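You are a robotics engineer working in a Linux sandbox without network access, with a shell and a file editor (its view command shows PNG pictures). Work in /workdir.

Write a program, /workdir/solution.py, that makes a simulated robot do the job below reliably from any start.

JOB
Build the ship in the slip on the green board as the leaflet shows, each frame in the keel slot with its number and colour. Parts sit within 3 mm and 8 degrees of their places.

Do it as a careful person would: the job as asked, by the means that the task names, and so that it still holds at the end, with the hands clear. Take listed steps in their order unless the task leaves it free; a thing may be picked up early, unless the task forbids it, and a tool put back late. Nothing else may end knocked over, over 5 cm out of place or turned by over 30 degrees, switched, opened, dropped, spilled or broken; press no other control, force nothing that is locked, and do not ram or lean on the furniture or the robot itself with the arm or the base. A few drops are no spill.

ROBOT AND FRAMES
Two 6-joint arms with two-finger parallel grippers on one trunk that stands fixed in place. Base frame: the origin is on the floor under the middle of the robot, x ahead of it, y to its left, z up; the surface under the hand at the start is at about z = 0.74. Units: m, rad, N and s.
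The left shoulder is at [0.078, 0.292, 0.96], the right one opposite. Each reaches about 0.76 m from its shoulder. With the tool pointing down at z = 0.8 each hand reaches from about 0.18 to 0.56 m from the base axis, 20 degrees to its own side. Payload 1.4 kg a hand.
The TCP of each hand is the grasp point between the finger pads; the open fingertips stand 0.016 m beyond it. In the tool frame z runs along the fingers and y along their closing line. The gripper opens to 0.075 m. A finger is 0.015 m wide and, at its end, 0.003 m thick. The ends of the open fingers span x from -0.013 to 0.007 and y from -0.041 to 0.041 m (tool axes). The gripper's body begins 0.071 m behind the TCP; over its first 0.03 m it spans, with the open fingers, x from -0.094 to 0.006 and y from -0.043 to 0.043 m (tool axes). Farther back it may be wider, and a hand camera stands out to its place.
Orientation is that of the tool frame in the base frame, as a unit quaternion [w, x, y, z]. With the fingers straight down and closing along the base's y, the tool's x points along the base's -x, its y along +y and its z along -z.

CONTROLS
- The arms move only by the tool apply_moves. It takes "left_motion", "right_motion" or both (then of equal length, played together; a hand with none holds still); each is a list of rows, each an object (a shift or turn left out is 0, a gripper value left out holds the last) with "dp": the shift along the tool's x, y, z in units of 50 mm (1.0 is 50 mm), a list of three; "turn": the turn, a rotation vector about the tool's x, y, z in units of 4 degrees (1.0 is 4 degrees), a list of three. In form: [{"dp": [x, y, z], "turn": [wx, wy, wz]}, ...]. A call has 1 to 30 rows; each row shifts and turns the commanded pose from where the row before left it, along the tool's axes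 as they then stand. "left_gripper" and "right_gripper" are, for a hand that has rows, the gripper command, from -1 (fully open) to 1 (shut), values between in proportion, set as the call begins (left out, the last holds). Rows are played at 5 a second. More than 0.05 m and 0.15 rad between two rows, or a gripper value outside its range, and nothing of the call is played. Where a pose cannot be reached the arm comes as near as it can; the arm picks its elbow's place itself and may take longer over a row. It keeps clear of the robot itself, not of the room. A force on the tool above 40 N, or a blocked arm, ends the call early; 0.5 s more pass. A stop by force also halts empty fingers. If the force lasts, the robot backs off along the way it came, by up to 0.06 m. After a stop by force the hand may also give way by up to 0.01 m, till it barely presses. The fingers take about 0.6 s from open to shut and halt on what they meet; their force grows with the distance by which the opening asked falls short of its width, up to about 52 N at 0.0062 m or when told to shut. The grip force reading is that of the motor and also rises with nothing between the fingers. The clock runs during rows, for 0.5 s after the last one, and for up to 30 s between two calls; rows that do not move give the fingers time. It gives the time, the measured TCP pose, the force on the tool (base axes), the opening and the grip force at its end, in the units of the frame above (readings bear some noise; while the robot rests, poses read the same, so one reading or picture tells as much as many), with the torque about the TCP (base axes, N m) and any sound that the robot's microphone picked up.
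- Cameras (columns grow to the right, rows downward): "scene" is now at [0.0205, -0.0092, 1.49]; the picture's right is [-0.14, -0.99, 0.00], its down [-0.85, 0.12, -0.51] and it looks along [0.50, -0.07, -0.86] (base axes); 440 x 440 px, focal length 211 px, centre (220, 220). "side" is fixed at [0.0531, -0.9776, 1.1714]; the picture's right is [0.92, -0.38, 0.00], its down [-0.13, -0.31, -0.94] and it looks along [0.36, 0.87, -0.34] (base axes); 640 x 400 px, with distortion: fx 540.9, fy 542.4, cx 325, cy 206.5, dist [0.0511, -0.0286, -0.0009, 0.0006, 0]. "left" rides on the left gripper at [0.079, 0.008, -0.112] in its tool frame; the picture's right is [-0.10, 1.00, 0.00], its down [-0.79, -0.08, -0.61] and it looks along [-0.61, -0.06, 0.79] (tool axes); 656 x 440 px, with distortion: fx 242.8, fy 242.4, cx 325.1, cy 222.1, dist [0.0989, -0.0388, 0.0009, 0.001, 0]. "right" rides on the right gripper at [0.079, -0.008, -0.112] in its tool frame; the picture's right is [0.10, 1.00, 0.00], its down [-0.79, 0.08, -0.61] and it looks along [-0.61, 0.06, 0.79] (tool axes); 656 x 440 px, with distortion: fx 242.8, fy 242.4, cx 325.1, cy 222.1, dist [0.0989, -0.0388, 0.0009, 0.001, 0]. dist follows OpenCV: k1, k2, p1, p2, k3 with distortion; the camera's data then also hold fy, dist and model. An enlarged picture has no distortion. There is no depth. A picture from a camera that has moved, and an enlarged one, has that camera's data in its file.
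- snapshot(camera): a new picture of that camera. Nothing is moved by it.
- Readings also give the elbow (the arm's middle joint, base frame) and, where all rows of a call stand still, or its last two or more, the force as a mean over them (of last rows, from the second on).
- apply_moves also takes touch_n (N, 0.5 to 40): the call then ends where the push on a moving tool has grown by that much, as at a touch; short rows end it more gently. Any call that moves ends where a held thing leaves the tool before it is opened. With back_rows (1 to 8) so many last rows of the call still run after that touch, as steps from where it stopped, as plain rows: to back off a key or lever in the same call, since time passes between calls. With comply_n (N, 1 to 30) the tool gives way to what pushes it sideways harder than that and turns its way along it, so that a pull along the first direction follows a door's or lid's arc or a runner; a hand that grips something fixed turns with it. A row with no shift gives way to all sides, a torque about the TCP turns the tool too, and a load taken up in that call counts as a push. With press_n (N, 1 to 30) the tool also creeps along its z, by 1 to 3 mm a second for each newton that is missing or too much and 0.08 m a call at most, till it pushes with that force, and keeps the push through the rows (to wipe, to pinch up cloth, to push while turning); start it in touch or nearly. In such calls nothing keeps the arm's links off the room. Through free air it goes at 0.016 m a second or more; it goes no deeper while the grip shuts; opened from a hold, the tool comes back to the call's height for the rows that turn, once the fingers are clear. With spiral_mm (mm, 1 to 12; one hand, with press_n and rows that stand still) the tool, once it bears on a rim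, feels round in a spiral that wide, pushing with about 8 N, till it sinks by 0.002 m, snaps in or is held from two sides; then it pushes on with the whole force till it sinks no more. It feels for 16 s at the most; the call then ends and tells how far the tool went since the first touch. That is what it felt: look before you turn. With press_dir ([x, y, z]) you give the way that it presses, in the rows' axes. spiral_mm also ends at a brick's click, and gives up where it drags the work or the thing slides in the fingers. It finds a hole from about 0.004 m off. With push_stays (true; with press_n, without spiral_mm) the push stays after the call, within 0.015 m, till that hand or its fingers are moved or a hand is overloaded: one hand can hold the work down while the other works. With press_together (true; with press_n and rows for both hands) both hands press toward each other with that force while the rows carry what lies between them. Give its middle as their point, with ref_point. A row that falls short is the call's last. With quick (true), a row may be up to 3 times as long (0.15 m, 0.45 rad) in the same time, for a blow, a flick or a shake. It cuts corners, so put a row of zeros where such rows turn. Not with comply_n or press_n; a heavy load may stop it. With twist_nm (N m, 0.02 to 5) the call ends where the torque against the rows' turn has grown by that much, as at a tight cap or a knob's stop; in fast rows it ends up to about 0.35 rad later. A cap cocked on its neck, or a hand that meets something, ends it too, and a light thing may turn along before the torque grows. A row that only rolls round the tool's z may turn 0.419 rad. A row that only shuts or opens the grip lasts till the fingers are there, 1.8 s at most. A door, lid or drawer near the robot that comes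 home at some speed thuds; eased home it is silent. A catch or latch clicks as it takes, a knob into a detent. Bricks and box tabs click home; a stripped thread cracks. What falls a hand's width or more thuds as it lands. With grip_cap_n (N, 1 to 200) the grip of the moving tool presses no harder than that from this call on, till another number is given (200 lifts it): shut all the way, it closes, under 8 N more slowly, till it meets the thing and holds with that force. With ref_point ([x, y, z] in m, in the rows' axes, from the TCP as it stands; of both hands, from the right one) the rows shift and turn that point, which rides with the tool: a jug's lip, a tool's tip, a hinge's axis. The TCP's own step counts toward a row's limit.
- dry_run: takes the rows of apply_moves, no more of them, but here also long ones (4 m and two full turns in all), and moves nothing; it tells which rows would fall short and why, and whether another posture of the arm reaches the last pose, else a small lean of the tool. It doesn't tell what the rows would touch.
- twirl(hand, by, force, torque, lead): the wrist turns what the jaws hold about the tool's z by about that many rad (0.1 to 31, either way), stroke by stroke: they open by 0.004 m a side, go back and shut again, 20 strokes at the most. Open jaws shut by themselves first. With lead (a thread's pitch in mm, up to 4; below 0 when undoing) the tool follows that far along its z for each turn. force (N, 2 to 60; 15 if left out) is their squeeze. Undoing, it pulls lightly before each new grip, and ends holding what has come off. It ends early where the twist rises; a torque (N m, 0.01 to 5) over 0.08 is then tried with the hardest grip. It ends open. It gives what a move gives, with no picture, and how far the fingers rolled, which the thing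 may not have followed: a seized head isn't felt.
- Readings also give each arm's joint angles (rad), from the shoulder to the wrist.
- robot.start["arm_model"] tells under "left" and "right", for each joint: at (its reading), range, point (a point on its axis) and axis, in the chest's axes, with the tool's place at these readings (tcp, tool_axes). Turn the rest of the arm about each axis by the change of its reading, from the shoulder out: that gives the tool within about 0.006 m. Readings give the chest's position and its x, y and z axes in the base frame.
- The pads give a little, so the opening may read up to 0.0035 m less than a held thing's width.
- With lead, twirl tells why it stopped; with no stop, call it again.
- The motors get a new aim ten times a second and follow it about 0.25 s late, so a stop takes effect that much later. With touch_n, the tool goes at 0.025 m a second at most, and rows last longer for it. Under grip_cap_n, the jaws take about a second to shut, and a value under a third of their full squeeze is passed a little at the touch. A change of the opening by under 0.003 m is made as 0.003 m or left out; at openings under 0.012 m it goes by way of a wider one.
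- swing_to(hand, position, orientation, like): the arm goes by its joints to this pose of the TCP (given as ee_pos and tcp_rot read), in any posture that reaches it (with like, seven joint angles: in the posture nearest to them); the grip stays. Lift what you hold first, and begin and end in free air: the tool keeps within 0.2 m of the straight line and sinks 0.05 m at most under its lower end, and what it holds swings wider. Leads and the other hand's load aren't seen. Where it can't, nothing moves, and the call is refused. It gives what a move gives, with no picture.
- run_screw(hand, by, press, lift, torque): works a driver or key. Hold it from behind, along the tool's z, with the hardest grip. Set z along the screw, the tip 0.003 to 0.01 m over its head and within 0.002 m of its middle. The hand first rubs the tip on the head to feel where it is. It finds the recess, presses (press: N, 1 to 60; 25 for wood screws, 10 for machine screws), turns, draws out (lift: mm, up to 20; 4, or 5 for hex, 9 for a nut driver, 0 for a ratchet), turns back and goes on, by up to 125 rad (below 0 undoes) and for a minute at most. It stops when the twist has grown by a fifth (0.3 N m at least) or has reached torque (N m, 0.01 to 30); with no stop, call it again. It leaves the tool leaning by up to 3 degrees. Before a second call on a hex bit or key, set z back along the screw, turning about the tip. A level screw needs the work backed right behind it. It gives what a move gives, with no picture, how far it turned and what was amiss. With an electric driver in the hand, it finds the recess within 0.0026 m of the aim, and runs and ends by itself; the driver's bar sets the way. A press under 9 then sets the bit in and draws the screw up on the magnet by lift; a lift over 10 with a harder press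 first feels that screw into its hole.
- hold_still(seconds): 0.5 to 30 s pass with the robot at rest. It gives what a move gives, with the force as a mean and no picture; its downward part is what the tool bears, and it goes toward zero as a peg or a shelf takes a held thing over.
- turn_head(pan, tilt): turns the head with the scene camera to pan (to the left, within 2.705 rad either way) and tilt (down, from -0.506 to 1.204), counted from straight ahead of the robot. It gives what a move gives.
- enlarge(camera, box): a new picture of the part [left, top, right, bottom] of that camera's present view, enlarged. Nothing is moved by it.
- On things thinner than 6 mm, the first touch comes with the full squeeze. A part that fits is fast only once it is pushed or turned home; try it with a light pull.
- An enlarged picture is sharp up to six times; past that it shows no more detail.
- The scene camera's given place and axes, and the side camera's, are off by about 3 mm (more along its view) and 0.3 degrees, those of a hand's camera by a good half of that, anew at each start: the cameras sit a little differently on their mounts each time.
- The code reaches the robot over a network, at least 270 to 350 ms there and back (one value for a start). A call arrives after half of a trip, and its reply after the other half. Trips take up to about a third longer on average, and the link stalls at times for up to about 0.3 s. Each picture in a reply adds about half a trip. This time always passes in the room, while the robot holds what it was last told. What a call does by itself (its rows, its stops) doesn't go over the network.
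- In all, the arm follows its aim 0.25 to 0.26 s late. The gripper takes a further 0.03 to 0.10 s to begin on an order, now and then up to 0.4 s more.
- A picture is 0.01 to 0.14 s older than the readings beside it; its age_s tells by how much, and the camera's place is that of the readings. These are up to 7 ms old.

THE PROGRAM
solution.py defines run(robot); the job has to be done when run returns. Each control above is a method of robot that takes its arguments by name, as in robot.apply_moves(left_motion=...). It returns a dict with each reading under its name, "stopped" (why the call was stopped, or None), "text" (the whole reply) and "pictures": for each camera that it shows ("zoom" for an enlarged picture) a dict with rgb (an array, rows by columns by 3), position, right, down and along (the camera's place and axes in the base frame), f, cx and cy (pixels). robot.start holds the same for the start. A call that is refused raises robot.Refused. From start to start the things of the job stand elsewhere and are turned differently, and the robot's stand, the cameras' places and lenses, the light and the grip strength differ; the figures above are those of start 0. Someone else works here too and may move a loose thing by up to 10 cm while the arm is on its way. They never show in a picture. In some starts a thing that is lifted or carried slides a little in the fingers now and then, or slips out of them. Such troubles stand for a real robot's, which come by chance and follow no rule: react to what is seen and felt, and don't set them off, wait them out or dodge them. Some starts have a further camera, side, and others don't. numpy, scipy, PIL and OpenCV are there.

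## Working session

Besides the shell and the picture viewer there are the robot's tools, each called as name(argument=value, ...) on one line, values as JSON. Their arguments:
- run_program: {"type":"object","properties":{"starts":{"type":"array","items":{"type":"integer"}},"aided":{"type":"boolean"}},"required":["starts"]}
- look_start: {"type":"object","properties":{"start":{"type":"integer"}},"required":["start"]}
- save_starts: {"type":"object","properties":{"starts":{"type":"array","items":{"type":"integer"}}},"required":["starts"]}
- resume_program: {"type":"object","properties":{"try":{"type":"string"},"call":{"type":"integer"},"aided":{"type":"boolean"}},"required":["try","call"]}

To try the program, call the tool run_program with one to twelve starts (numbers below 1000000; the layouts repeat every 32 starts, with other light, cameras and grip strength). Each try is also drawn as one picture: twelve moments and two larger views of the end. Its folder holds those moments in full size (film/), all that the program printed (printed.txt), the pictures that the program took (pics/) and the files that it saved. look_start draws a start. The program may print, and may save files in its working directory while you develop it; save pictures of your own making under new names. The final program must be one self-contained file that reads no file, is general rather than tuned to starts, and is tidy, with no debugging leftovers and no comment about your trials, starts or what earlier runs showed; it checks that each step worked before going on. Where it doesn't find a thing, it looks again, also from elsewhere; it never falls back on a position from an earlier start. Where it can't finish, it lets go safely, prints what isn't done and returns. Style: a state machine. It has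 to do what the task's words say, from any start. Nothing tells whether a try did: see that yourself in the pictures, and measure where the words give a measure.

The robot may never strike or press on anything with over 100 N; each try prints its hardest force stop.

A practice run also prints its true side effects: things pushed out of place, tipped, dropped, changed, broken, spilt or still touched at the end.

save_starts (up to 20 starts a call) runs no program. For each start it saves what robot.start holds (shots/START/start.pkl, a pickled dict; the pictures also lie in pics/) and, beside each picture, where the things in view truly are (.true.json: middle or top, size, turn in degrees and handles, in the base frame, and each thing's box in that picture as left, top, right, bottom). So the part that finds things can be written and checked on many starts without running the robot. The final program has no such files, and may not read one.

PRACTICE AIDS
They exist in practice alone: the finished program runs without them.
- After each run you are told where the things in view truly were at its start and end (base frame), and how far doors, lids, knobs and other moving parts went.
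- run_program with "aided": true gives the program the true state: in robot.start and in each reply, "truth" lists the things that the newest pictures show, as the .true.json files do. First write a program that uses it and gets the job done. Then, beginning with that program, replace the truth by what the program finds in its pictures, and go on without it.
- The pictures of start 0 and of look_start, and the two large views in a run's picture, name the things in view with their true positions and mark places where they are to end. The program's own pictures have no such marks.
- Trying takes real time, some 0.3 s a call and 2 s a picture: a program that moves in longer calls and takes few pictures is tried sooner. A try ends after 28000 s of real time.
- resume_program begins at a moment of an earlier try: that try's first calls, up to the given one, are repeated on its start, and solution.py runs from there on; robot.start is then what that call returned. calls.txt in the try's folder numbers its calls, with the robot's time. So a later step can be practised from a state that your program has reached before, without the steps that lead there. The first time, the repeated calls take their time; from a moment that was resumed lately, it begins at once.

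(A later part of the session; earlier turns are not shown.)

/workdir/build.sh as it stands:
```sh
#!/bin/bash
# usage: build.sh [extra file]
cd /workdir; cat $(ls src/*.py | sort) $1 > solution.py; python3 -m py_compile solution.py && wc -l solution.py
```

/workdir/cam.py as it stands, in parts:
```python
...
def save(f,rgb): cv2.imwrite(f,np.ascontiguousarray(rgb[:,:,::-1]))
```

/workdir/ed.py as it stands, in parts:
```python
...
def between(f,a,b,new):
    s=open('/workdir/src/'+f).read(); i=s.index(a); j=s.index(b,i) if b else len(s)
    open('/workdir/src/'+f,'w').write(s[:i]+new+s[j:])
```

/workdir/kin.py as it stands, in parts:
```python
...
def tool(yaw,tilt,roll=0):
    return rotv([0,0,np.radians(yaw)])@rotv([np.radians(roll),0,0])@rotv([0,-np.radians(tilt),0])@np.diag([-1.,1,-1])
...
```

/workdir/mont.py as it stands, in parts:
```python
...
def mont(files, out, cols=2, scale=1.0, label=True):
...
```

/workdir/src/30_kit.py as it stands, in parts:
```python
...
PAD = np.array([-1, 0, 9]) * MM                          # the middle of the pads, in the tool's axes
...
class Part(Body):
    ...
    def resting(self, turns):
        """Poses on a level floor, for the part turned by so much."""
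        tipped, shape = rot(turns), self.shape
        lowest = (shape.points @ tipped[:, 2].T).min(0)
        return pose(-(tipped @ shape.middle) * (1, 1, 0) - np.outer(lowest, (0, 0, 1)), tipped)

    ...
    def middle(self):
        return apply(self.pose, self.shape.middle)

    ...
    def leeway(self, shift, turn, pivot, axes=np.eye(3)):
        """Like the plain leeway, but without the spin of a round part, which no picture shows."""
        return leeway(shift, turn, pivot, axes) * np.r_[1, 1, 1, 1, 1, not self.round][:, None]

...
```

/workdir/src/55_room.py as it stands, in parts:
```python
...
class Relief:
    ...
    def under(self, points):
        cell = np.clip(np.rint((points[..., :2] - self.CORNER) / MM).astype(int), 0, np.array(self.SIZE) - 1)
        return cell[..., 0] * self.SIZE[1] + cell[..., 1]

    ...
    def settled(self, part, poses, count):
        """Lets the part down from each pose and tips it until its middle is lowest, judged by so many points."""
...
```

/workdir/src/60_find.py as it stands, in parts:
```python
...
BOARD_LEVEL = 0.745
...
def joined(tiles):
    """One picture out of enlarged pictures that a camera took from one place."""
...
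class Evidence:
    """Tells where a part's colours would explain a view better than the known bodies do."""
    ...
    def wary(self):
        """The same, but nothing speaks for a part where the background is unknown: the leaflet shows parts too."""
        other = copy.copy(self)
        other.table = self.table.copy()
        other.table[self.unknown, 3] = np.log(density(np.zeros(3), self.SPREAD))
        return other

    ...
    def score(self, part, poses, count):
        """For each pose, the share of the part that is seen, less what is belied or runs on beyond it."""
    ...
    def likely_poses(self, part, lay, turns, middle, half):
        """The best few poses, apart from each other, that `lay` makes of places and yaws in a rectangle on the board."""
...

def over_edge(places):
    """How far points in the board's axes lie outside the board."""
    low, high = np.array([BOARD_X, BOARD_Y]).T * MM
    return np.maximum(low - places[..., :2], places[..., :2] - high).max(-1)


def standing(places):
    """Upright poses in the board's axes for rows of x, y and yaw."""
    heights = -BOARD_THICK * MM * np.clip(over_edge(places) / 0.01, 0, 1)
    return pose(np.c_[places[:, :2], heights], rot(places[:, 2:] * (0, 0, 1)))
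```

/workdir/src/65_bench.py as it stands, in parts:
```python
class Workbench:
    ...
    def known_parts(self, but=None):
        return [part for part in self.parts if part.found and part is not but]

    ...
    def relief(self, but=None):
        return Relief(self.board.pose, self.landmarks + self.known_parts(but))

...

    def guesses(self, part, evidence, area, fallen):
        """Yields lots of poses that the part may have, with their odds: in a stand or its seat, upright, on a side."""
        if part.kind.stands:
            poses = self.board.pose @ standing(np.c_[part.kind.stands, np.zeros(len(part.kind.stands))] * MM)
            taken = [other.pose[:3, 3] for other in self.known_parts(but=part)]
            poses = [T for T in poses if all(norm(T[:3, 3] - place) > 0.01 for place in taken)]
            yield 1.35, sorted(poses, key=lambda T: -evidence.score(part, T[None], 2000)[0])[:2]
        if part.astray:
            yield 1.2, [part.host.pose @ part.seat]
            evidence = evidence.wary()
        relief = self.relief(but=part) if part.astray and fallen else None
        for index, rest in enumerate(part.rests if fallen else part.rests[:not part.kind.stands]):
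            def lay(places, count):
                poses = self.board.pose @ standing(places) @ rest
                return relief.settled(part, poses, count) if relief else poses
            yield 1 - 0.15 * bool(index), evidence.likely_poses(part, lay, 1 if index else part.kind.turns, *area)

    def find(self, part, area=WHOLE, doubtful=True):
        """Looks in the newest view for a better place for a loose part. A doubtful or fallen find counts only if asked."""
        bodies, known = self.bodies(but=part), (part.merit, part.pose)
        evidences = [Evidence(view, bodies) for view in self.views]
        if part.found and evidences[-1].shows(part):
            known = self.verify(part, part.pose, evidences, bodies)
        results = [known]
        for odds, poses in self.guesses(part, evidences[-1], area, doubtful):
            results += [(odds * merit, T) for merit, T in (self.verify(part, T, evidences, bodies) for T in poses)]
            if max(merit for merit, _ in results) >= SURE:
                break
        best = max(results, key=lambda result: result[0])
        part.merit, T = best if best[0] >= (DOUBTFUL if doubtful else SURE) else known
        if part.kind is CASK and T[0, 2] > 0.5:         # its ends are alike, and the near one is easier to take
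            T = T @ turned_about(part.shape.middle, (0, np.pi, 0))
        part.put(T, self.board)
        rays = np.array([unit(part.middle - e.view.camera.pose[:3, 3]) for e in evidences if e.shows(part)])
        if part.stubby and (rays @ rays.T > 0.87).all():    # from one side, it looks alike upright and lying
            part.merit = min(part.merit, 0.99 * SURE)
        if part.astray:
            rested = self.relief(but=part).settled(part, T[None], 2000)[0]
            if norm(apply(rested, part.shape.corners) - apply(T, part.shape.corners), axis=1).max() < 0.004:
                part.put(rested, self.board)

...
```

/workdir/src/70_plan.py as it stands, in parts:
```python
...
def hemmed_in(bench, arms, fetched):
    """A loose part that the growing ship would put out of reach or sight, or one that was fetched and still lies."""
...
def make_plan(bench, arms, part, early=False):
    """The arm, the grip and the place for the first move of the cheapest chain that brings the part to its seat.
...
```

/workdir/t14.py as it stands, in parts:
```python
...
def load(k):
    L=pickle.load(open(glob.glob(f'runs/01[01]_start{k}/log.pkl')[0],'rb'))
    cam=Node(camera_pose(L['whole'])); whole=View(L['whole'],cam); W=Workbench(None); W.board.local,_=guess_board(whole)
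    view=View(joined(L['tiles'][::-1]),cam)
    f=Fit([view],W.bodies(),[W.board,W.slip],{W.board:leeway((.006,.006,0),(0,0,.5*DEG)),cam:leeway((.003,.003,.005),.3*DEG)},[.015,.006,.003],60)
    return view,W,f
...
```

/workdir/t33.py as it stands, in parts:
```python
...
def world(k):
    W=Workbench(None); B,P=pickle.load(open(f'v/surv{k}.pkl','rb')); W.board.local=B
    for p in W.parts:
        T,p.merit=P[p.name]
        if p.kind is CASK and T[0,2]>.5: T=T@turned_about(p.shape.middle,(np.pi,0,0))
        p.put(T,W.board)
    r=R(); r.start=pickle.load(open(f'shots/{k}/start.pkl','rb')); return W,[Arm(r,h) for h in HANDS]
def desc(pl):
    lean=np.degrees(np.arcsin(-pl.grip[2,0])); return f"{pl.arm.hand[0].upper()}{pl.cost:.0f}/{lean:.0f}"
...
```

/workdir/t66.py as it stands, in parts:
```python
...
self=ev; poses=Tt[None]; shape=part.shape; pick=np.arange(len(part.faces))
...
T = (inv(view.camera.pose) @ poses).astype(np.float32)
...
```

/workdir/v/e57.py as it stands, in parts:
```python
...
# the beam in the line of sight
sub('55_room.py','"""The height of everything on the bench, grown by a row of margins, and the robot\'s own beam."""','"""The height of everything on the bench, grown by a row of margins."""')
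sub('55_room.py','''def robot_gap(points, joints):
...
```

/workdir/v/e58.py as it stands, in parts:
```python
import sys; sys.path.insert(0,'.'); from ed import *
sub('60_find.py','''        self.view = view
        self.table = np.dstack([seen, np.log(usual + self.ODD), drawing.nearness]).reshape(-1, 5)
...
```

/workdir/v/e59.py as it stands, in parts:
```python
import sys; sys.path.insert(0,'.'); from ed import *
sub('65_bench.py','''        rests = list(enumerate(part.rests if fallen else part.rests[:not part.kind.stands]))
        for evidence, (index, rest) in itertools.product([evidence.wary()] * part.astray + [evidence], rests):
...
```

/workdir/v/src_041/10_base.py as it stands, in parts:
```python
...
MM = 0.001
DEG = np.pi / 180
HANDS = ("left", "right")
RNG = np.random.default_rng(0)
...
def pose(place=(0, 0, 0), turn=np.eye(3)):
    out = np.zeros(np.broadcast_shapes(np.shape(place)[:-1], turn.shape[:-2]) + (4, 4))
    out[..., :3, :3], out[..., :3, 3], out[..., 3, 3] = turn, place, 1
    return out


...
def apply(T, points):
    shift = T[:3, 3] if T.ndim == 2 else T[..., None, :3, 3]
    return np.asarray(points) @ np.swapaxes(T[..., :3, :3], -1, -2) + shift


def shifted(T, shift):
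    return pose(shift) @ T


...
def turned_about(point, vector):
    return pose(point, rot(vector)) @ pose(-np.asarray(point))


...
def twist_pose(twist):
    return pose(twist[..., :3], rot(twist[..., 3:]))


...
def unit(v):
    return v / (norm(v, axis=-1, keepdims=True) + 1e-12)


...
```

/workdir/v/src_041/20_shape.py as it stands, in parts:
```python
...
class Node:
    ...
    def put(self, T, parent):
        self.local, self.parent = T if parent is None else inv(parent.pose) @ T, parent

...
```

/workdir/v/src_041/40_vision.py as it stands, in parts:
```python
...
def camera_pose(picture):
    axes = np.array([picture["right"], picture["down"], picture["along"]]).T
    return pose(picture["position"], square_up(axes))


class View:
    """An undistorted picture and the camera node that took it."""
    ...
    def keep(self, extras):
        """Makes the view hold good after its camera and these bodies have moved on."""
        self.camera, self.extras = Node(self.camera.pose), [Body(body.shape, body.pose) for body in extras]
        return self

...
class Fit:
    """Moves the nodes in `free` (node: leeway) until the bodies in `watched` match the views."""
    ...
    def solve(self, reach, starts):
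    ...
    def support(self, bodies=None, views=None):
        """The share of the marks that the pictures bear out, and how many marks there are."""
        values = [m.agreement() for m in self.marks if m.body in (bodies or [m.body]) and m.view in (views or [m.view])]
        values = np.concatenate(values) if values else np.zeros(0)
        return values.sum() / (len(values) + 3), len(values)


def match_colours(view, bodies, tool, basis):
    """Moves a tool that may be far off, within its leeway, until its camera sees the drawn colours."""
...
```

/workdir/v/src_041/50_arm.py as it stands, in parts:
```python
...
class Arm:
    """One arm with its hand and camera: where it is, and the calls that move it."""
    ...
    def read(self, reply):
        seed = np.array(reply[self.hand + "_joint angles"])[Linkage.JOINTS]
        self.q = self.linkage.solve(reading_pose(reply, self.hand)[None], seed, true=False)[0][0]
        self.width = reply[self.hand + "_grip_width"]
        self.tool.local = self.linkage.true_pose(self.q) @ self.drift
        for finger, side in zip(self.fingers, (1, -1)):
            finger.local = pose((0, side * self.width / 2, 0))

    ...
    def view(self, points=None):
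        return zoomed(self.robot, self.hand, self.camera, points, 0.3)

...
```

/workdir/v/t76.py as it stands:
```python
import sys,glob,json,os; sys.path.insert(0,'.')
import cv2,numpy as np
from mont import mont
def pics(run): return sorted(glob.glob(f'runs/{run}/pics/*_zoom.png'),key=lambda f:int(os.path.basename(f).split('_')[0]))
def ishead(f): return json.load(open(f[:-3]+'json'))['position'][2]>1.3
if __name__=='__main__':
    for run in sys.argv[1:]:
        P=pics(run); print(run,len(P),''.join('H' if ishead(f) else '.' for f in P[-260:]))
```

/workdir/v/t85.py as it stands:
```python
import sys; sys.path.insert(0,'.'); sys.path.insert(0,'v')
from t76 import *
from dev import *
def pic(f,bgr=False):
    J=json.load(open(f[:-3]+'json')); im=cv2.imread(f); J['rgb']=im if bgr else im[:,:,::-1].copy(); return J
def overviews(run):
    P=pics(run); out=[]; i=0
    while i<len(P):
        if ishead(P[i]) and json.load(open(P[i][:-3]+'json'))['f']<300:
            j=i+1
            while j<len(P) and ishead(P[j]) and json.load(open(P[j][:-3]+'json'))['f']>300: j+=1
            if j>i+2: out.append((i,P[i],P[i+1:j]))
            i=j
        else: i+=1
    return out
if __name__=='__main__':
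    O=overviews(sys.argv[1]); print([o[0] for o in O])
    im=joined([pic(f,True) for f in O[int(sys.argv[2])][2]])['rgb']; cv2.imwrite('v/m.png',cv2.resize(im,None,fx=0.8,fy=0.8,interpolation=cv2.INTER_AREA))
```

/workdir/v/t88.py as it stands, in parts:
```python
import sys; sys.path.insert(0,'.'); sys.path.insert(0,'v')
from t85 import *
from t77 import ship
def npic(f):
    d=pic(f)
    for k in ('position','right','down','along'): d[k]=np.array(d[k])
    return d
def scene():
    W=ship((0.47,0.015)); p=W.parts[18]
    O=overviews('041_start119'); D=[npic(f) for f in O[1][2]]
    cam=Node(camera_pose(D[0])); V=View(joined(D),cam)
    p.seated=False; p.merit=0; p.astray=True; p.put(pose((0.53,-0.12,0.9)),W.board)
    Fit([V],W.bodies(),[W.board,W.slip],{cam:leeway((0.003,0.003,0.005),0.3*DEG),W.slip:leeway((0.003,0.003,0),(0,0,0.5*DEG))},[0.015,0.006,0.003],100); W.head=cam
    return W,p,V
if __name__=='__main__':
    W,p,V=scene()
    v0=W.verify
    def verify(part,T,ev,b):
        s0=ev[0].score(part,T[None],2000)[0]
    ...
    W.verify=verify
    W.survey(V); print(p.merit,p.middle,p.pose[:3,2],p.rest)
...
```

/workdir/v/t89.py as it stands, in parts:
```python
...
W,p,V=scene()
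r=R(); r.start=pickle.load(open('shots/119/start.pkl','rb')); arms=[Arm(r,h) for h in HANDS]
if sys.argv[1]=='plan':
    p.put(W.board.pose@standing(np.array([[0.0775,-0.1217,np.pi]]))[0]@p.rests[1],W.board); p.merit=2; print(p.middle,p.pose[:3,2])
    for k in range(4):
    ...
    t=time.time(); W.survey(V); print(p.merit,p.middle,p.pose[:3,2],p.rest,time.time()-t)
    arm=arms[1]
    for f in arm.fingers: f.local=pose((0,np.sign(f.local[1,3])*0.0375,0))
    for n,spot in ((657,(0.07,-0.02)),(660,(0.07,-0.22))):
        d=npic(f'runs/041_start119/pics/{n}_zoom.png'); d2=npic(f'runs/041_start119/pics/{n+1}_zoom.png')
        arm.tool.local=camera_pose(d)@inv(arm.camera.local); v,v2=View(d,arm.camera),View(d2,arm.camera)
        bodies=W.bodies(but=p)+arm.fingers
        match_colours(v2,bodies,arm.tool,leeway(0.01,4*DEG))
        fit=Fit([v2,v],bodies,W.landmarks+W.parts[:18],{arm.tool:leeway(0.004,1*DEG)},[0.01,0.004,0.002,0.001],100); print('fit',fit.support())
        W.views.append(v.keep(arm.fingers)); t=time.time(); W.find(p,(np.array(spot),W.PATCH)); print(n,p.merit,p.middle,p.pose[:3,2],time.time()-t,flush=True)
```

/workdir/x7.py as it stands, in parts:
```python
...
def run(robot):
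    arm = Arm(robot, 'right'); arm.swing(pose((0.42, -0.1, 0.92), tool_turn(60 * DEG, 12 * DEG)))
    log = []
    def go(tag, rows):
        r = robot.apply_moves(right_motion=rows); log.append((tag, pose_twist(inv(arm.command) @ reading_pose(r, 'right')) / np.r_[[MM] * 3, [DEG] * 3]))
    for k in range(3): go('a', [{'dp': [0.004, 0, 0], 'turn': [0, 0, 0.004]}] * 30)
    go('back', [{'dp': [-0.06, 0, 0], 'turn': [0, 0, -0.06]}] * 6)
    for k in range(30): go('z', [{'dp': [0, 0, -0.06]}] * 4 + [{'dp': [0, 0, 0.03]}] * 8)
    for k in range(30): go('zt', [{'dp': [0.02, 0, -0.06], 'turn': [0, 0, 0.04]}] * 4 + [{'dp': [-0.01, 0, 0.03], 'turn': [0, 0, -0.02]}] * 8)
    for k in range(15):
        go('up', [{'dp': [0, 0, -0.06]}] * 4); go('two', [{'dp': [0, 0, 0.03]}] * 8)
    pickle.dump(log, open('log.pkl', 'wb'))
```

```bash
cd /workdir; python3 - <<'EOF'
s=open('v/t89.py').read()
s=s.replace("""        match_colours(v2,bodies,arm.tool,leeway(0.01,4*DEG))
        fit=Fit([v2,v],bodies,W.landmarks+W.parts[:18],{arm.tool:leeway(0.004,1*DEG)},[0.01,0.004,0.002,0.001],100); print('fit',fit.support())
""","""        T0=arm.tool.local; best=(0,T0)
        for rep in range(6):
            arm.tool.local=T0@twist_pose(RNG.normal(0,1,6)*np.repeat([0.003,1.5*DEG],3)*bool(rep))
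            match_colours(v2,bodies,arm.tool,leeway(0.01,4*DEG))
            fit=Fit([v2,v],bodies,W.landmarks+W.parts[:18],{arm.tool:leeway(0.004,1*DEG)},[0.01,0.004,0.002,0.001],60)
            best=max(best,(fit.support()[0],arm.tool.local),key=lambda r:r[0])
            if best[0]>0.6: break
        arm.tool.local=best[1]; print('fit',best[0])
        if best[0]<0.5: continue
""").replace("    arm=arms[1]\n","""    arm=arms[1]; v0=W.verify
    def verify(part,T,ev,b):
        m,T2=v0(part,T,ev,b); print('  cand',[round(e.score(part,T2[None],2000)[0],2) for e in ev],f'{m:.2f}',apply(T2,part.shape.middle)/MM,T2[:3,2]); return m,T2
    W.verify=verify
""")
open('v/t89.py','w').write(s)
EOF
OMP_NUM_THREADS=1 python3 v/t89.py find
```

```text
0.8146437563789272 [ 0.55 -0.11  0.76] [-0.01  1.   -0.06] 1 10.023308038711548
fit 0.13160905808140563
fit 0.7990092013448832
  cand [np.float64(0.42), np.float64(-1.05)] 0.00 [ 549.09 -111.    756.24] [ 0.01  1.   -0.06]
  cand [np.float64(-0.84), np.float64(-0.13)] 0.00 [ 485.1  -176.65  815.49] [-0. -0.  1.]
  cand [np.float64(-1.0), np.float64(-0.47)] 0.00 [ 555.27 -176.83  815.49] [ 0.02 -0.01  1.  ]
  cand [np.float64(-0.99), np.float64(0.0)] 0.00 [470.04 -66.87 895.3 ] [0. 0. 1.]
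  cand [np.float64(-0.85), np.float64(0.33)] 0.00 [ 444.43 -138.38  828.14] [-0.2  -0.17  0.96]
  cand [np.float64(-0.68), np.float64(0.34)] 0.00 [ 443.91 -129.15  828.89] [-0.2  -0.09  0.98]
  cand [np.float64(-0.45), np.float64(0.24)] 0.00 [ 441.74 -123.23  827.39] [-0.13 -0.02  0.99]
  cand [np.float64(-0.85), np.float64(0.23)] 0.00 [ 453.75 -137.57  819.2 ] [-0.18 -0.1   0.98]
  cand [np.float64(-0.2), np.float64(0.23)] 0.00 [ 439.22 -106.82  829.54] [-0.13 -0.03  0.99]
  cand [np.float64(-0.4), np.float64(0.78)] 0.00 [531.35 -98.09 754.61] [ 0.07 -1.    0.04]
  cand [np.float64(-0.29), np.float64(0.74)] 0.00 [530.44 -86.45 754.78] [ 0.07 -1.    0.05]
  cand [np.float64(-0.43), np.float64(0.69)] 0.00 [ 532.39 -106.79  753.77] [ 0.08 -1.    0.03]
  cand [np.float64(-0.59), np.float64(0.51)] 0.00 [ 533.54 -122.8   753.34] [ 0.02 -1.    0.01]
  cand [np.float64(-0.45), np.float64(0.48)] 0.00 [ 530.94 -103.27  755.71] [-0.07  1.    0.02]
660 0.0 [ 0.55 -0.11  0.76] [ 0.    1.   -0.07] 2.9334042072296143
```

```bash
cd /workdir; python3 - <<'EOF'
import sys; sys.path.insert(0,'.'); sys.path.insert(0,'v')
from t85 import *
O=overviews('041_start119'); im=joined([pic(f,True) for f in O[1][2]])['rgb'][250:420,900:1150]
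R='runs/041_start119/pics/'
mont([cv2.resize(im,None,fx=2.6,fy=2.6,interpolation=cv2.INTER_CUBIC),R+'657_zoom.png',R+'660_zoom.png',R+'661_zoom.png'],'v/m.png',2,1)
for n in (657,660): J=json.load(open(R+f'{n}_zoom.json')); print(np.round(J['position'],3),np.round(J['along'],2))
EOF
```

```text
[ 0.56 -0.23  0.87] [-0.07  0.97 -0.22]
[ 0.47 -0.36  0.93] [ 0.34  0.78 -0.52]
```

View /workdir/v/m.png

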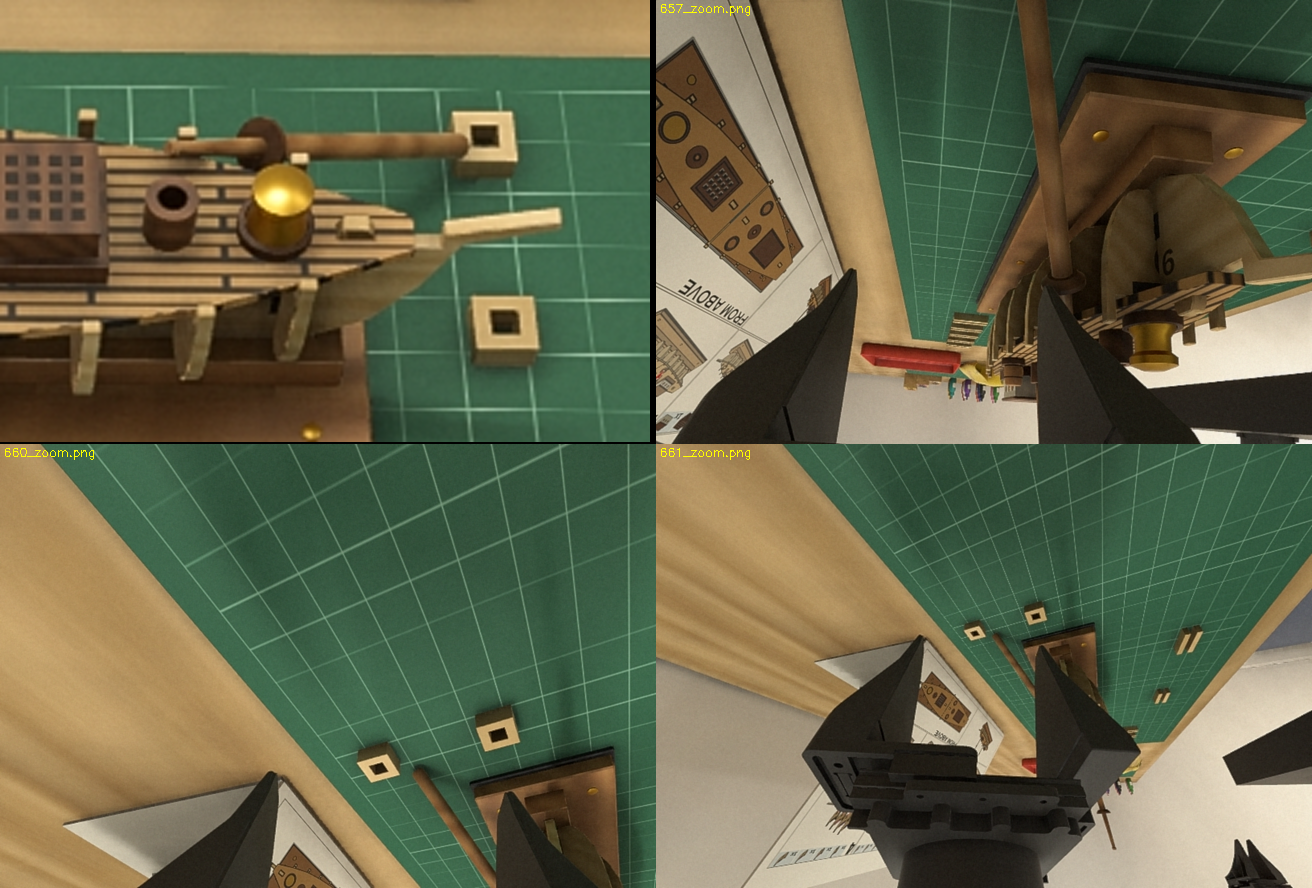

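```bash
cd /workdir; sed -n 10,109p src/10_base.py | grep -A4 "^def \(turned_about\|shifted\|twist_pose\|unit\|apply\)"; cat > v/e60.py <<'EOF'
import sys; sys.path.insert(0,'.'); from ed import *
sub('60_find.py','''def over_edge(places):''','''def agreed_poses(part, poses, evidences):
    """Frees guesses from the ground: moves them, first along the newest view's line of sight, till all views agree."""
    eye, lots = evidences[-1].view.camera.pose[:3, 3], np.arange(len(poses))
    for count, depth, across in ((600, 0.05, 0), (300, 0.015, 0.002), (200, 0.005, 0.002), (200, 0.002, 0.001)):
        middles = apply(poses, part.shape.middle)
        ray, (shifts, turns) = unit(middles - eye), RNG.normal(0, 1, (2, count, len(poses), 3))
        shifts = across * shifts + depth * RNG.normal(0, 1, (count, len(poses), 1)) * ray
        turns = 12 * across * turns + 8 * depth * np.cross(ray, turns)
        shifts[0] = turns[0] = 0
        trials = shifted(turned_about(middles, turns) @ poses, shifts)
        scores = sum(evidence.score(part, trials.reshape(-1, 4, 4), 120) for evidence in evidences).reshape(count, -1)
        scores -= 5 * (apply(trials, part.shape.middle[None])[..., 0, 2] < BOARD_LEVEL - 0.003)
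        poses, scores = trials[scores.argmax(0), lots], scores.max(0)
    return poses[np.argsort(-scores)[:3]]


def over_edge(places):''')
sub('65_bench.py','''    def guesses(self, part, evidence, area, fallen):
        """Yields lots of poses that the part may have, with their odds: in a stand or its seat, upright, on a side."""
''','''    def guesses(self, part, evidences, area, fallen):
        """Yields lots of poses that the part may have, with their odds: in a stand or seat, upright, lying, or caught up."""
        evidences = [evidence.wary() if part.astray else evidence for evidence in evidences]
        evidence, seeds = evidences[-1], []
''')
sub('65_bench.py','''            evidence = evidence.wary()
''','')
sub('65_bench.py','''            yield 1 - 0.15 * bool(index), evidence.likely_poses(part, lay, 1 if index else part.kind.turns, *area)
''','''            seeds.append(evidence.likely_poses(part, lay, 1 if index else part.kind.turns, *area))
            yield 1 - 0.15 * bool(index), seeds[-1]
        if relief and len(evidences) > 1:
            yield 0.85, agreed_poses(part, np.concatenate(seeds), evidences[:-1][:1] + evidences[1:][-3:])
''')
sub('65_bench.py','self.guesses(part, evidences[-1], area, doubtful)','self.guesses(part, evidences, area, doubtful)')
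EOF
python3 v/e60.py; sed -i 's/evidences\[:-1\]\[:1\] + evidences\[1:\]\[-3:\]/evidences[:1] + evidences[1:][-3:]/' src/65_bench.py
python3 - <<'EOF'
s=open('v/t89.py').read()
s=s.replace("((657,(0.07,-0.02)),(660,(0.07,-0.22)))","((660,(0.07,-0.22)),(657,(0.07,-0.02)))").replace("arm.tool.local=camera_pose(d)@inv(arm.camera.local); v,v2","T00=camera_pose(d)@inv(arm.camera.local); arm.tool.local=T00@E; v,v2").replace("arm.tool.local=best[1]; print","arm.tool.local=best[1]; E=inv(T00)@best[1]; print").replace("    W.verify=verify\n","    W.verify=verify; E=pose()\n").replace("round(e.score(part,T2[None],2000)[0],2)","float(round(e.score(part,T2[None],2000)[0],2))")
s+="""    for k in range(3):
        t=time.time(); pl=make_plan(W,arms,p); print(desc(pl),pl.width,apply(pl.grip,PAD)/MM,(p.pose@pl.grip)[:3,2],pl.place.host is p.host,pl.place.local[:3,3],pl.place.local[:3,2],time.time()-t,flush=True)
        if pl.place.host is p.host: break
        p.put(pl.place.host.pose@pl.place.local,pl.place.host); p.astray=False
"""
open('v/t89.py','w').write(s)
EOF
OMP_NUM_THREADS=1 python3 v/t89.py find
```

```text
def apply(T, points):
    shift = T[:3, 3] if T.ndim == 2 else T[..., None, :3, 3]
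    return np.asarray(points) @ np.swapaxes(T[..., :3, :3], -1, -2) + shift


def shifted(T, shift):
    return pose(shift) @ T


def raised(T, height):
--
def turned_about(point, vector):
    return pose(point, rot(vector)) @ pose(-np.asarray(point))


def moving_ends(ends, shifts):
--
def twist_pose(twist):
    return pose(twist[..., :3], rot(twist[..., 3:]))


def pose_twist(T):
--
def unit(v):
    return v / (norm(v, axis=-1, keepdims=True) + 1e-12)


def yaw_of(T):
0.8146437563789272 [ 0.55 -0.11  0.76] [-0.01  1.   -0.06] 1 11.877961158752441
fit 0.7943775211903181
  cand [0.42, -1.05] 0.00 [ 548.98 -111.13  756.24] [ 0.    1.   -0.06]
  cand [-0.85, -0.14] 0.00 [ 484.89 -177.3   815.5 ] [-0. -0.  1.]
  cand [-0.97, -0.51] 0.00 [ 555.86 -177.38  815.49] [ 0.01 -0.01  1.  ]
  cand [-0.92, 0.0] 0.00 [470.67 -66.98 895.9 ] [0.01 0.   1.  ]
  cand [-0.87, 0.31] 0.00 [ 448.38 -137.04  827.34] [-0.22 -0.12  0.97]
  cand [-0.55, 0.31] 0.00 [ 446.39 -126.37  827.75] [-0.17  0.01  0.99]
  cand [-0.17, 0.18] 0.00 [ 444.1  -114.02  828.17] [-0.19 -0.03  0.98]
  cand [-0.89, 0.28] 0.00 [ 454.81 -138.8   818.06] [-0.17 -0.1   0.98]
  cand [-0.97, 0.22] 0.00 [ 451.02 -146.68  815.72] [-0.11 -0.13  0.99]
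  cand [-0.38, 0.77] 0.00 [532.44 -98.92 752.51] [ 0.08 -1.    0.03]
  cand [-0.31, 0.75] 0.00 [533.15 -86.92 752.8 ] [ 0.05 -1.    0.03]
  cand [-0.33, 0.62] 1.08 [530.14 -91.66 753.7 ] [-0.1   0.99  0.03]
  cand [-0.6, 0.5] 0.00 [ 533.89 -125.8   753.09] [ 0.03 -1.    0.02]
  cand [-0.22, 0.46] 0.00 [ 510.31 -134.5   803.44] [ 0.22 -0.89 -0.4 ]
Traceback (most recent call last):
  File "/workdir/v/t89.py", line 32, in <module>
    W.views.append(v.keep(arm.fingers)); t=time.time(); W.find(p,(np.array(spot),W.PATCH)); print(n,p.merit,p.middle,p.pose[:3,2],time.time()-t,flush=True)
                                                        ~~~~~~^^^^^^^^^^^^^^^^^^^^^^^^^^^^
  File "lib", line 1588, in find
  File "lib", line 1579, in guesses
  File "lib", line 1442, in agreed_poses
ValueError: operands could not be broadcast together with shapes (600,10,1) (10,10,3) 
```

```bash
cd /workdir; sed -i 's/        middles = apply(poses, part.shape.middle)$/        middles = apply(poses, part.shape.middle[None])[:, 0]/' src/60_find.py; OMP_NUM_THREADS=1 python3 v/t89.py find | tail -n +16
```

```text
  cand [-0.22, 0.46] 0.00 [ 510.31 -134.5   803.44] [ 0.22 -0.89 -0.4 ]
  cand [0.65, 0.1] 0.00 [434.54 -18.67 785.83] [-0.3   0.87  0.4 ]
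  cand [-0.15, 0.77] 0.00 [535.38 -67.26 746.29] [ 0.08 -1.   -0.03]
  cand [0.05, 0.42] 0.00 [ 515.82 -100.53  787.8 ] [ 0.47 -0.02 -0.88]
660 0.915062986303967 [ 0.53 -0.09  0.75] [-0.1   1.    0.02] 3.811295509338379
fit 0.4673080602895466
R43/-89 0.008 [ 0.91  3.38 10.15] [ 0.14  0.03 -0.99] False [-0.13 -0.18  0.  ] [ 0.   -1.    0.05] 85.00578165054321
R9/55 0.005 [  0.41   1.53 114.71] [-0.    0.53 -0.85] True [ 0.   -0.01  0.  ] [0. 0. 1.] 1.7739055156707764
```

```bash
cd /workdir; cat > v/t90.py <<'EOF'
import sys; sys.path.insert(0,'.'); sys.path.insert(0,'v')
import t88; from t88 import *
from t33 import R,desc
W,p,V=scene()
r=R(); r.start=pickle.load(open('shots/119/start.pkl','rb')); arms=[Arm(r,h) for h in HANDS]; arm=arms[1]
for f in arm.fingers: f.local=pose((0,np.sign(f.local[1,3])*0.0375,0))
W.views=[V]; E=pose()
for n in (660,657):
    d=npic(f'runs/041_start119/pics/{n}_zoom.png'); d2=npic(f'runs/041_start119/pics/{n+1}_zoom.png')
    T00=camera_pose(d)@inv(arm.camera.local); arm.tool.local=T00@E; v,v2=View(d,arm.camera),View(d2,arm.camera)
    bodies=W.bodies(but=p)+arm.fingers; T0=arm.tool.local; best=(0,T0)
    for rep in range(6):
        arm.tool.local=T0@twist_pose(RNG.normal(0,1,6)*np.repeat([0.002,0.7*DEG],3)*bool(rep))
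        if n==660: match_colours(v2,bodies,arm.tool,leeway(0.01,4*DEG))
        fit=Fit([v2,v],bodies,W.landmarks+W.parts[:18],{arm.tool:leeway(0.004,1*DEG)},[0.01,0.004,0.002,0.001],60)
        best=max(best,(fit.support()[0],arm.tool.local),key=lambda r:r[0])
        if best[0]>0.55: break
    arm.tool.local=best[1]; E=inv(T00)@best[1]; print('fit',best[0]); W.views.append(v.keep(arm.fingers))
pickle.dump([(v.camera.pose,[e.pose for e in v.extras]) for v in W.views[1:]],open('v/t90.pkl','wb'))
def ray(v,uv): return v.camera.pose[:3,3],unit(v.camera.pose[:3,:3]@np.r_[(np.array(uv)-v.centre)/v.f,1])
def tri(rs):
    A=sum(np.eye(3)-np.outer(d,d) for o,d in rs); b=sum((np.eye(3)-np.outer(d,d))@o for o,d in rs); return np.linalg.solve(A,b)
foot=tri([ray(V,(1078.8,305.8)),ray(W.views[1],(418,328))]); disc=tri([ray(V,(900+262/2.6,250+143/2.6)),ray(W.views[2],(1066-656,281))]); print(foot/MM,disc/MM,norm(foot-disc))
z=unit(disc-foot); x=unit(np.cross(z,(0,0,1))); T=pose(foot,np.c_[x,np.cross(z,x),z])
bodies=W.bodies(but=p); EV=[Evidence(v,bodies) for v in W.views]
print([e.score(p,T[None],2000) for e in EV]); m,T2=W.verify(p,T,EV[:2],bodies); print(m,apply(T2,p.shape.middle),T2[:3,2],[e.score(p,T2[None],2000) for e in EV]);m,T2=W.verify(p,T,EV,bodies); print(m,apply(T2,p.shape.middle),T2[:3,2],[e.score(p,T2[None],2000) for e in EV])
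np.save('v/t90.npy',T2)
EOF
OMP_NUM_THREADS=1 python3 v/t90.py; grep -n "def keep" -A8 src/40_vision.py
```

```text
fit 0.7995599686734368
fit 0.4747998132550821
[ 537.98 -169.11  762.94] [505.29 -97.95 815.57] 0.09435154258767946
[array([0.56]), array([-0.61]), array([0.15])]
1.0622913801708642 [ 0.51 -0.12  0.8 ] [-0.32  0.75  0.59] [array([-0.04]), array([0.58]), array([-0.22])]
1.1386190708440629 [ 0.51 -0.12  0.8 ] [-0.36  0.67  0.65] [array([-0.13]), array([0.55]), array([0.42])]
36:    def keep(self, extras):
37-        """Makes the view hold good after its camera and these bodies have moved on."""
38-        self.camera, self.extras = Node(self.camera.pose), [Body(body.shape, body.pose) for body in extras]
39-        return self
40-
41-    def pixels(self, seen):
42-        return self.f * seen[..., :2] / np.maximum(seen[..., 2:], 1e-3) + self.centre
43-
44-    def project(self, points):
```

```bash
cd /workdir; cat > v/e61.py <<'EOF'
import sys; sys.path.insert(0,'.'); from ed import *
sub('60_find.py','''first along the newest view's line of sight, till all views agree."""
    eye, lots = evidences[-1].view.camera.pose[:3, 3], np.arange(len(poses))
    for count, depth, across in ((600, 0.05, 0), (300, 0.015, 0.002), (200, 0.005, 0.002), (200, 0.002, 0.001)):
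''','''first along the lines of sight, to where all views agree."""
    eyes, lots = np.array([evidence.view.camera.pose[:3, 3] for evidence in evidences]), np.arange(len(poses))
    for count, depth, across in ((1500, 0.05, 0), (500, 0.02, 0.002), (300, 0.006, 0.002), (200, 0.002, 0.001)):
''')
sub('60_find.py','''        ray, (shifts, turns) = unit(middles - eye), RNG.normal(0, 1, (2, count, len(poses), 3))
''','''        ray, (shifts, turns) = unit(middles - RNG.choice(eyes, (count, 1))), RNG.normal(0, 1, (2, count, len(poses), 3))
''')
sub('65_bench.py','evidence, seeds = evidences[-1], []','evidence, seeds = evidences[-1], [part.pose[None]]')
EOF
python3 v/e61.py; sed -n '/    def guesses/,/    def verify/p' src/65_bench.py | head -50; cat >> v/t90.py <<'EOF'
p.put(W.board.pose@standing(np.array([[0.0775,-0.1217,np.pi]]))[0]@p.rests[1],W.board)
for ev in (EV[:2],EV):
  ev=[e.wary() for e in ev]; rel=W.relief(but=p)
  for rep in range(2):
    t=time.time(); seeds=[p.pose[None]]+[ev[-1].likely_poses(p,lambda pl,c: rel.settled(p,W.board.pose@standing(pl)@rest,c),1,np.array((0.07,-0.22)),W.PATCH) for rest in p.rests]
    for T in agreed_poses(p,np.concatenate(seeds),ev): print(len(ev),apply(T,p.shape.middle)/MM,T[:3,2],[float(round(e.score(p,T[None],2000)[0],2)) for e in ev])
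    print(time.time()-t)
EOF
OMP_NUM_THREADS=1 python3 v/t90.py
```

```text
    def guesses(self, part, evidences, area, fallen):
        """Yields lots of poses that the part may have, with their odds: in a stand or seat, upright, lying, or caught up."""
        evidences = [evidence.wary() if part.astray else evidence for evidence in evidences]
        evidence, seeds = evidences[-1], [part.pose[None]]
        if part.kind.stands:
            poses = self.board.pose @ standing(np.c_[part.kind.stands, np.zeros(len(part.kind.stands))] * MM)
            taken = [other.pose[:3, 3] for other in self.known_parts(but=part)]
            poses = [T for T in poses if all(norm(T[:3, 3] - place) > 0.01 for place in taken)]
            yield 1.35, sorted(poses, key=lambda T: -evidence.score(part, T[None], 2000)[0])[:2]
        if part.astray:
            yield 1.2, [part.host.pose @ part.seat]
        relief = self.relief(but=part) if part.astray and fallen else None
        for index, rest in enumerate(part.rests if fallen else part.rests[:not part.kind.stands]):
            def lay(places, count):
                poses = self.board.pose @ standing(places) @ rest
                return relief.settled(part, poses, count) if relief else poses
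            seeds.append(evidence.likely_poses(part, lay, 1 if index else part.kind.turns, *area))
            yield 1 - 0.15 * bool(index), seeds[-1]
        if relief and len(evidences) > 1:
            yield 0.85, agreed_poses(part, np.concatenate(seeds), evidences[:1] + evidences[1:][-3:])

    def find(self, part, area=WHOLE, doubtful=True):
        """Looks in the newest view for a better place for a loose part. A doubtful or fallen find counts only if asked."""
        bodies, known = self.bodies(but=part), (part.merit, part.pose)
        evidences = [Evidence(view, bodies) for view in self.views]
        if part.found and evidences[-1].shows(part):
            known = self.verify(part, part.pose, evidences, bodies)
        results = [known]
        for odds, poses in self.guesses(part, evidences, area, doubtful):
            results += [(odds * merit, T) for merit, T in (self.verify(part, T, evidences, bodies) for T in poses)]
            if max(merit for merit, _ in results) >= SURE:
                break
        best = max(results, key=lambda result: result[0])
        part.merit, T = best if best[0] >= (DOUBTFUL if doubtful else SURE) else known
        if part.kind is CASK and T[0, 2] > 0.5:         # its ends are alike, and the near one is easier to take
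            T = T @ turned_about(part.shape.middle, (0, np.pi, 0))
        part.put(T, self.board)
        rays = np.array([unit(part.middle - e.view.camera.pose[:3, 3]) for e in evidences if e.shows(part)])
        if part.stubby and (rays @ rays.T > 0.87).all():    # from one side, it looks alike upright and lying
            part.merit = min(part.merit, 0.99 * SURE)
        if part.astray:
            rested = self.relief(but=part).settled(part, T[None], 2000)[0]
            if norm(apply(rested, part.shape.corners) - apply(T, part.shape.corners), axis=1).max() < 0.004:
                part.put(rested, self.board)

    def verify(self, part, T, evidences, bodies):
fit 0.7995599686734368
fit 0.4747998132550821
[ 537.98 -169.11  762.94] [505.29 -97.95 815.57] 0.09435154258767946
[array([0.56]), array([-0.61]), array([0.15])]
1.0622913801708642 [ 0.51 -0.12  0.8 ] [-0.32  0.75  0.59] [array([-0.04]), array([0.58]), array([-0.22])]
1.1386190708440629 [ 0.51 -0.12  0.8 ] [-0.36  0.67  0.65] [array([-0.13]), array([0.55]), array([0.42])]
2 [436.07 -32.45 785.76] [-0.27  0.89  0.37] [0.44, 0.11]
2 [442.04 -76.28 802.35] [-0.24  0.8   0.54] [0.09, 0.05]
2 [444.05 -82.73 795.83] [-0.28  0.74  0.62] [0.04, 0.06]
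3.1911776065826416
2 [ 515.7  -105.08  789.61] [-0.33  0.33  0.88] [0.64, 0.39]
2 [437.65 -47.4  788.37] [-0.36  0.75  0.55] [0.33, 0.12]
2 [445.54 -81.48 795.29] [-0.29  0.73  0.63] [0.17, 0.06]
3.421739101409912
3 [ 507.78 -111.04  801.68] [-0.38  0.44  0.81] [0.22, 0.65, 0.36]
3 [ 513.07 -118.28  791.29] [-0.41  0.44  0.8 ] [0.04, 0.72, 0.52]
3 [ 510.9  -112.85  798.47] [-0.36  0.41  0.84] [0.11, 0.64, 0.45]
3.913722276687622
3 [ 512.35 -109.49  792.2 ] [-0.41  0.39  0.82] [0.31, 0.58, 0.45]
3 [ 513.18 -118.76  791.94] [-0.4   0.4   0.82] [0.02, 0.68, 0.53]
3 [ 514.14 -113.96  792.96] [-0.35  0.51  0.79] [0.11, 0.7, 0.48]
3.845179796218872
```

```bash
cd /workdir; cat > v/e62.py <<'EOF'
import sys; sys.path.insert(0,'.'); from ed import *
between('60_find.py','def agreed_poses(','def over_edge(','')
between('65_bench.py','    def guesses(','    def find(','''    def guesses(self, part, evidence, area, fallen):
        """Yields lots of poses that the part may have, with their odds: in a stand or its seat, upright, lying, leaning."""
        if part.kind.stands:
            poses = self.board.pose @ standing(np.c_[part.kind.stands, np.zeros(len(part.kind.stands))] * MM)
            taken = [other.pose[:3, 3] for other in self.known_parts(but=part)]
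            poses = [T for T in poses if all(norm(T[:3, 3] - place) > 0.01 for place in taken)]
            yield 1.35, sorted(poses, key=lambda T: -evidence.score(part, T[None], 2000)[0])[:2]
        if part.astray:
            yield 1.2, [part.host.pose @ part.seat]
            evidence = evidence.wary()
        relief = self.relief(but=part) if part.astray and fallen else None
        for index, rest in enumerate(part.rests if fallen else part.rests[:not part.kind.stands]):
            def lay(places, count):
                poses = self.board.pose @ standing(places) @ rest
                return relief.settled(part, poses, count) if relief else poses

            def lean(places, count):
                return relief.leant(part, self.board.pose @ standing(places), part.falls[index], count // 2)
            yield 1 - 0.15 * bool(index), evidence.likely_poses(part, lay, 1 if index else part.kind.turns, *area)
            if relief and index and part.kind.stands:
                yield 0.85, evidence.likely_poses(part, lean, 1, *area)

''')
sub('65_bench.py','self.guesses(part, evidences, area, doubtful)','self.guesses(part, evidences[-1], area, doubtful)')
sub('55_room.py','''        return poses


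def beam_gap''','''        return poses

    def leant(self, part, poses, fall, count):
        """Tips the part from each upright pose, with its foot on the board, as far as the things round it allow."""
        tipped = poses[:, None] @ part.resting(np.outer(np.linspace(0.85, 0.15, 19), fall))
        points = apply(tipped, RNG.permutation(part.skin)[:count])
        clear = (points[..., 2] > self.layers[self.under(points), 0] * (MM / 10) - 0.003).all(-1)
        return tipped[np.arange(len(poses)), clear.argmax(1)]


def beam_gap''')
EOF
python3 v/e62.py; sed -i 's/^p.put(W.board.pose@standing.*/sys.exit()/' v/t90.py; (OMP_NUM_THREADS=1 python3 v/t88.py | tail -16 > v/o1.txt &); OMP_NUM_THREADS=1 python3 v/t89.py find | cut -c1-150 | (head -1; tail -12); cat v/o1.txt
```

```text
1.2529997249105345 [ 0.52 -0.12  0.79] [-0.46  0.64  0.61] 1 19.46031093597412
  cand [433.28 -38.6  862.87] [0.12 0.31 0.94] score 0.52 -> 0.00 [434.26 -38.1  863.46] [0.12 0.32 0.94]
  cand [427.59 -23.92 892.28] [-0.22 -0.05  0.97] score 0.47 -> 0.00 [427.57 -23.48 892.35] [-0.2  -0.05  0.98]
  cand [421.69  92.09 817.59] [-0.17 -0.1   0.98] score 0.32 -> 0.00 [421.43  92.14 817.49] [-0.16 -0.08  0.98]
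  cand [422.35 -78.12 825.45] [-0.21 -0.07  0.97] score 0.33 -> 0.00 [422.01 -79.23 825.34] [-0.23 -0.08  0.97]
  cand [427.29 -31.68 892.25] [-0.38  0.1   0.92] score 0.27 -> 0.72 [426.64 -32.07 891.93] [-0.36  0.08  0.93]
  cand [ 545.24 -106.74  755.57] [-0.01  1.   -0.05] score 0.54 -> 1.00 [ 547.65 -106.69  757.5 ] [-0.    1.   -0.05]
  cand [ 550.54 -103.14  752.76] [-0.02 -1.    0.06] score 0.49 -> 0.00 [ 550.69 -104.5   753.29] [ 0.01 -1.    0.09]
  cand [ 493.96 -120.81  831.16] [-0.18  0.96  0.23] score 0.42 -> 0.79 [ 495.05 -121.79  832.16] [-0.2   0.95  0.22]
  cand [545.5  -91.32 753.37] [-0.12  0.99  0.02] score 0.43 -> 0.87 [548.3  -91.97 755.69] [-0.08  1.    0.06]
  cand [ 548.4  -126.87  756.03] [ 0.04  1.   -0.07] score 0.38 -> 0.67 [ 549.21 -128.    756.98] [ 0.03  1.   -0.07]
  cand [517.83 -97.34 800.74] [-0.63  0.14  0.76] score 0.61 -> 1.07 [517.99 -98.45 801.  ] [-0.63  0.13  0.76]
  cand [ 513.45 -104.1   803.2 ] [-0.51  0.31  0.8 ] score 0.56 -> 0.94 [ 512.6  -103.2   802.36] [-0.52  0.3   0.8 ]
  cand [510.41 -96.27 805.46] [-0.54  0.1   0.83] score 0.55 -> 0.00 [510.74 -96.72 805.58] [-0.53  0.12  0.84]
  cand [512.61 -90.03 805.46] [-0.53 -0.15  0.83] score 0.52 -> 0.00 [511.7  -90.92 804.94] [-0.53 -0.16  0.83]
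  cand [432.49  60.07 767.6 ] [-0.17 -0.95  0.27] score 0.43 -> 0.00 [431.4   60.19 766.95] [-0.18 -0.95  0.27]
0.9096916145403698 [ 0.52 -0.1   0.8 ] [-0.63  0.13  0.76] 0
```

```bash
cd /workdir; python3 - <<'EOF'
s=open('v/t89.py').read()
s=s.replace("p.put(W.board.pose@standing(np.array([[0.0775,-0.1217,np.pi]]))[0]@p.rests[1],W.board); p.merit=2;","z=unit(np.array([-0.42,0.68,0.6])); x=unit(np.cross(z,(0,0,1))); p.put(pose(np.array([0.516,-0.12,0.792])-0.0705*z,np.c_[x,np.cross(z,x),z]),W.board); p.merit=2;")
open('v/t89.py','w').write(s)
EOF
(OMP_NUM_THREADS=1 python3 t33.py 2 24 23 > v/o1.txt 2>&1 &); OMP_NUM_THREADS=1 python3 v/t89.py plan; sleep 75; cat v/o1.txt; ./build.sh; python3 -m pyflakes solution.py 2>&1 | head; awk 'length>125' solution.py; cp solution.py v/solution_042.py; cp -r src v/src_042
```

```text
[ 0.52 -0.12  0.79] [-0.42  0.68  0.6 ]
R13/-39 0.008 [-0.   -4.83 40.61] [ 0.13 -0.2  -0.97] True [ 0.   -0.01  0.  ] [0. 0. 1.] 5.096962928771973
2311 solution.py
python3.13: No module named pyflakes
```

```bash
cd /workdir; sleep 20; cat v/o1.txt; ps aux | grep t33 | head -2; cat > v/t91.py <<'EOF'
import sys; sys.path.insert(0,'.')
from t33 import *
import cProfile,pstats
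W,arms=world(2); pr=cProfile.Profile(); pr.enable()
t=time.time(); p=hemmed_in(W,arms,[]); print(p.name,p.rest,p.grips.shape,time.time()-t,flush=True)
pl=make_plan(W,arms,p,True); print(desc(pl),time.time()-t)
pr.disable(); pstats.Stats(pr).sort_stats('cumtime').print_stats(16)
EOF
OMP_NUM_THREADS=1 timeout 200 python3 v/t91.py | cut -c1-130; cat v/o1.txt
```

```text
agent    26295  0.0  0.0   4320  2636 ?        S    17:57   0:00 grep t33
far cask 0 (24, 191, 4, 4) 2.648338794708252
R18/35 3.674201726913452
         2077666 function calls (2077372 primitive calls) in 3.673 seconds

   Ordered by: cumulative time
   List reduced from 269 to 16 due to restriction <16>

   ncalls  tottime  percall  cumtime  percall filename:lineno(function)
        1    0.007    0.007    2.648    2.648 lib:1761(hemmed_in)
        8    0.001    0.000    2.570    0.321 lib:1692(suit_grips)
       22    0.002    0.000    1.726    0.078 lib:1661(grip_costs)
       46    0.005    0.000    1.710    0.037 lib:1644(tool_costs)
       17    0.001    0.000    1.556    0.092 lib:1686(picking_costs)
       76    0.161    0.002    1.128    0.015 lib:1022(solve)
       24    0.006    0.000    1.123    0.047 lib:498(draw_up_grips)
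        1    0.000    0.000    1.024    1.024 lib:1776(make_plan)
    11716    0.127    0.000    0.902    0.000 lib:34(rot)
     5452    0.022    0.000    0.866    0.000 lib:108(tool_turn)
       27    0.193    0.007    0.692    0.026 lib:1207(__init__)
     3016    0.052    0.000    0.670    0.000 lib:517(low_grips)
    11716    0.023    0.000    0.556    0.000 lib:30(skew)
       51    0.004    0.000    0.529    0.010 lib:1283(room_at)
      602    0.027    0.000    0.526    0.001 lib:987(true_chain)
```

```bash
cd /workdir; for i in $(seq 24); do [ -s v/o1.txt ] && break; sleep 5; done; cat v/o1.txt
```

```text
2 125s [early far cask R18/35 to [ 0.35 -0.2   0.74] [0. 0. 1.]] [early near cask R38/-51 to [ 0.34 -0.24  0.74] [0. 0. 1.]] 114s keel:R3/28 f1:L2/35 f2:L2/28 f3:L2/35 f4:L2/35 f5:L3/42 f6:L4/49 f7:L8/49 f8:L16/28>>R5/49 f9:R12/56 aft deck:R10/28 fore deck:R4/-0 deckhouse:L6/35 grating:R5/-14 far cask:R5/28 near cask:R4/21 capstan:R4/-0 aft mast:R3/35 fore mast:R3/35
```

```bash
cd /workdir; pkill -f t33.py
```

```text
(no output)
```

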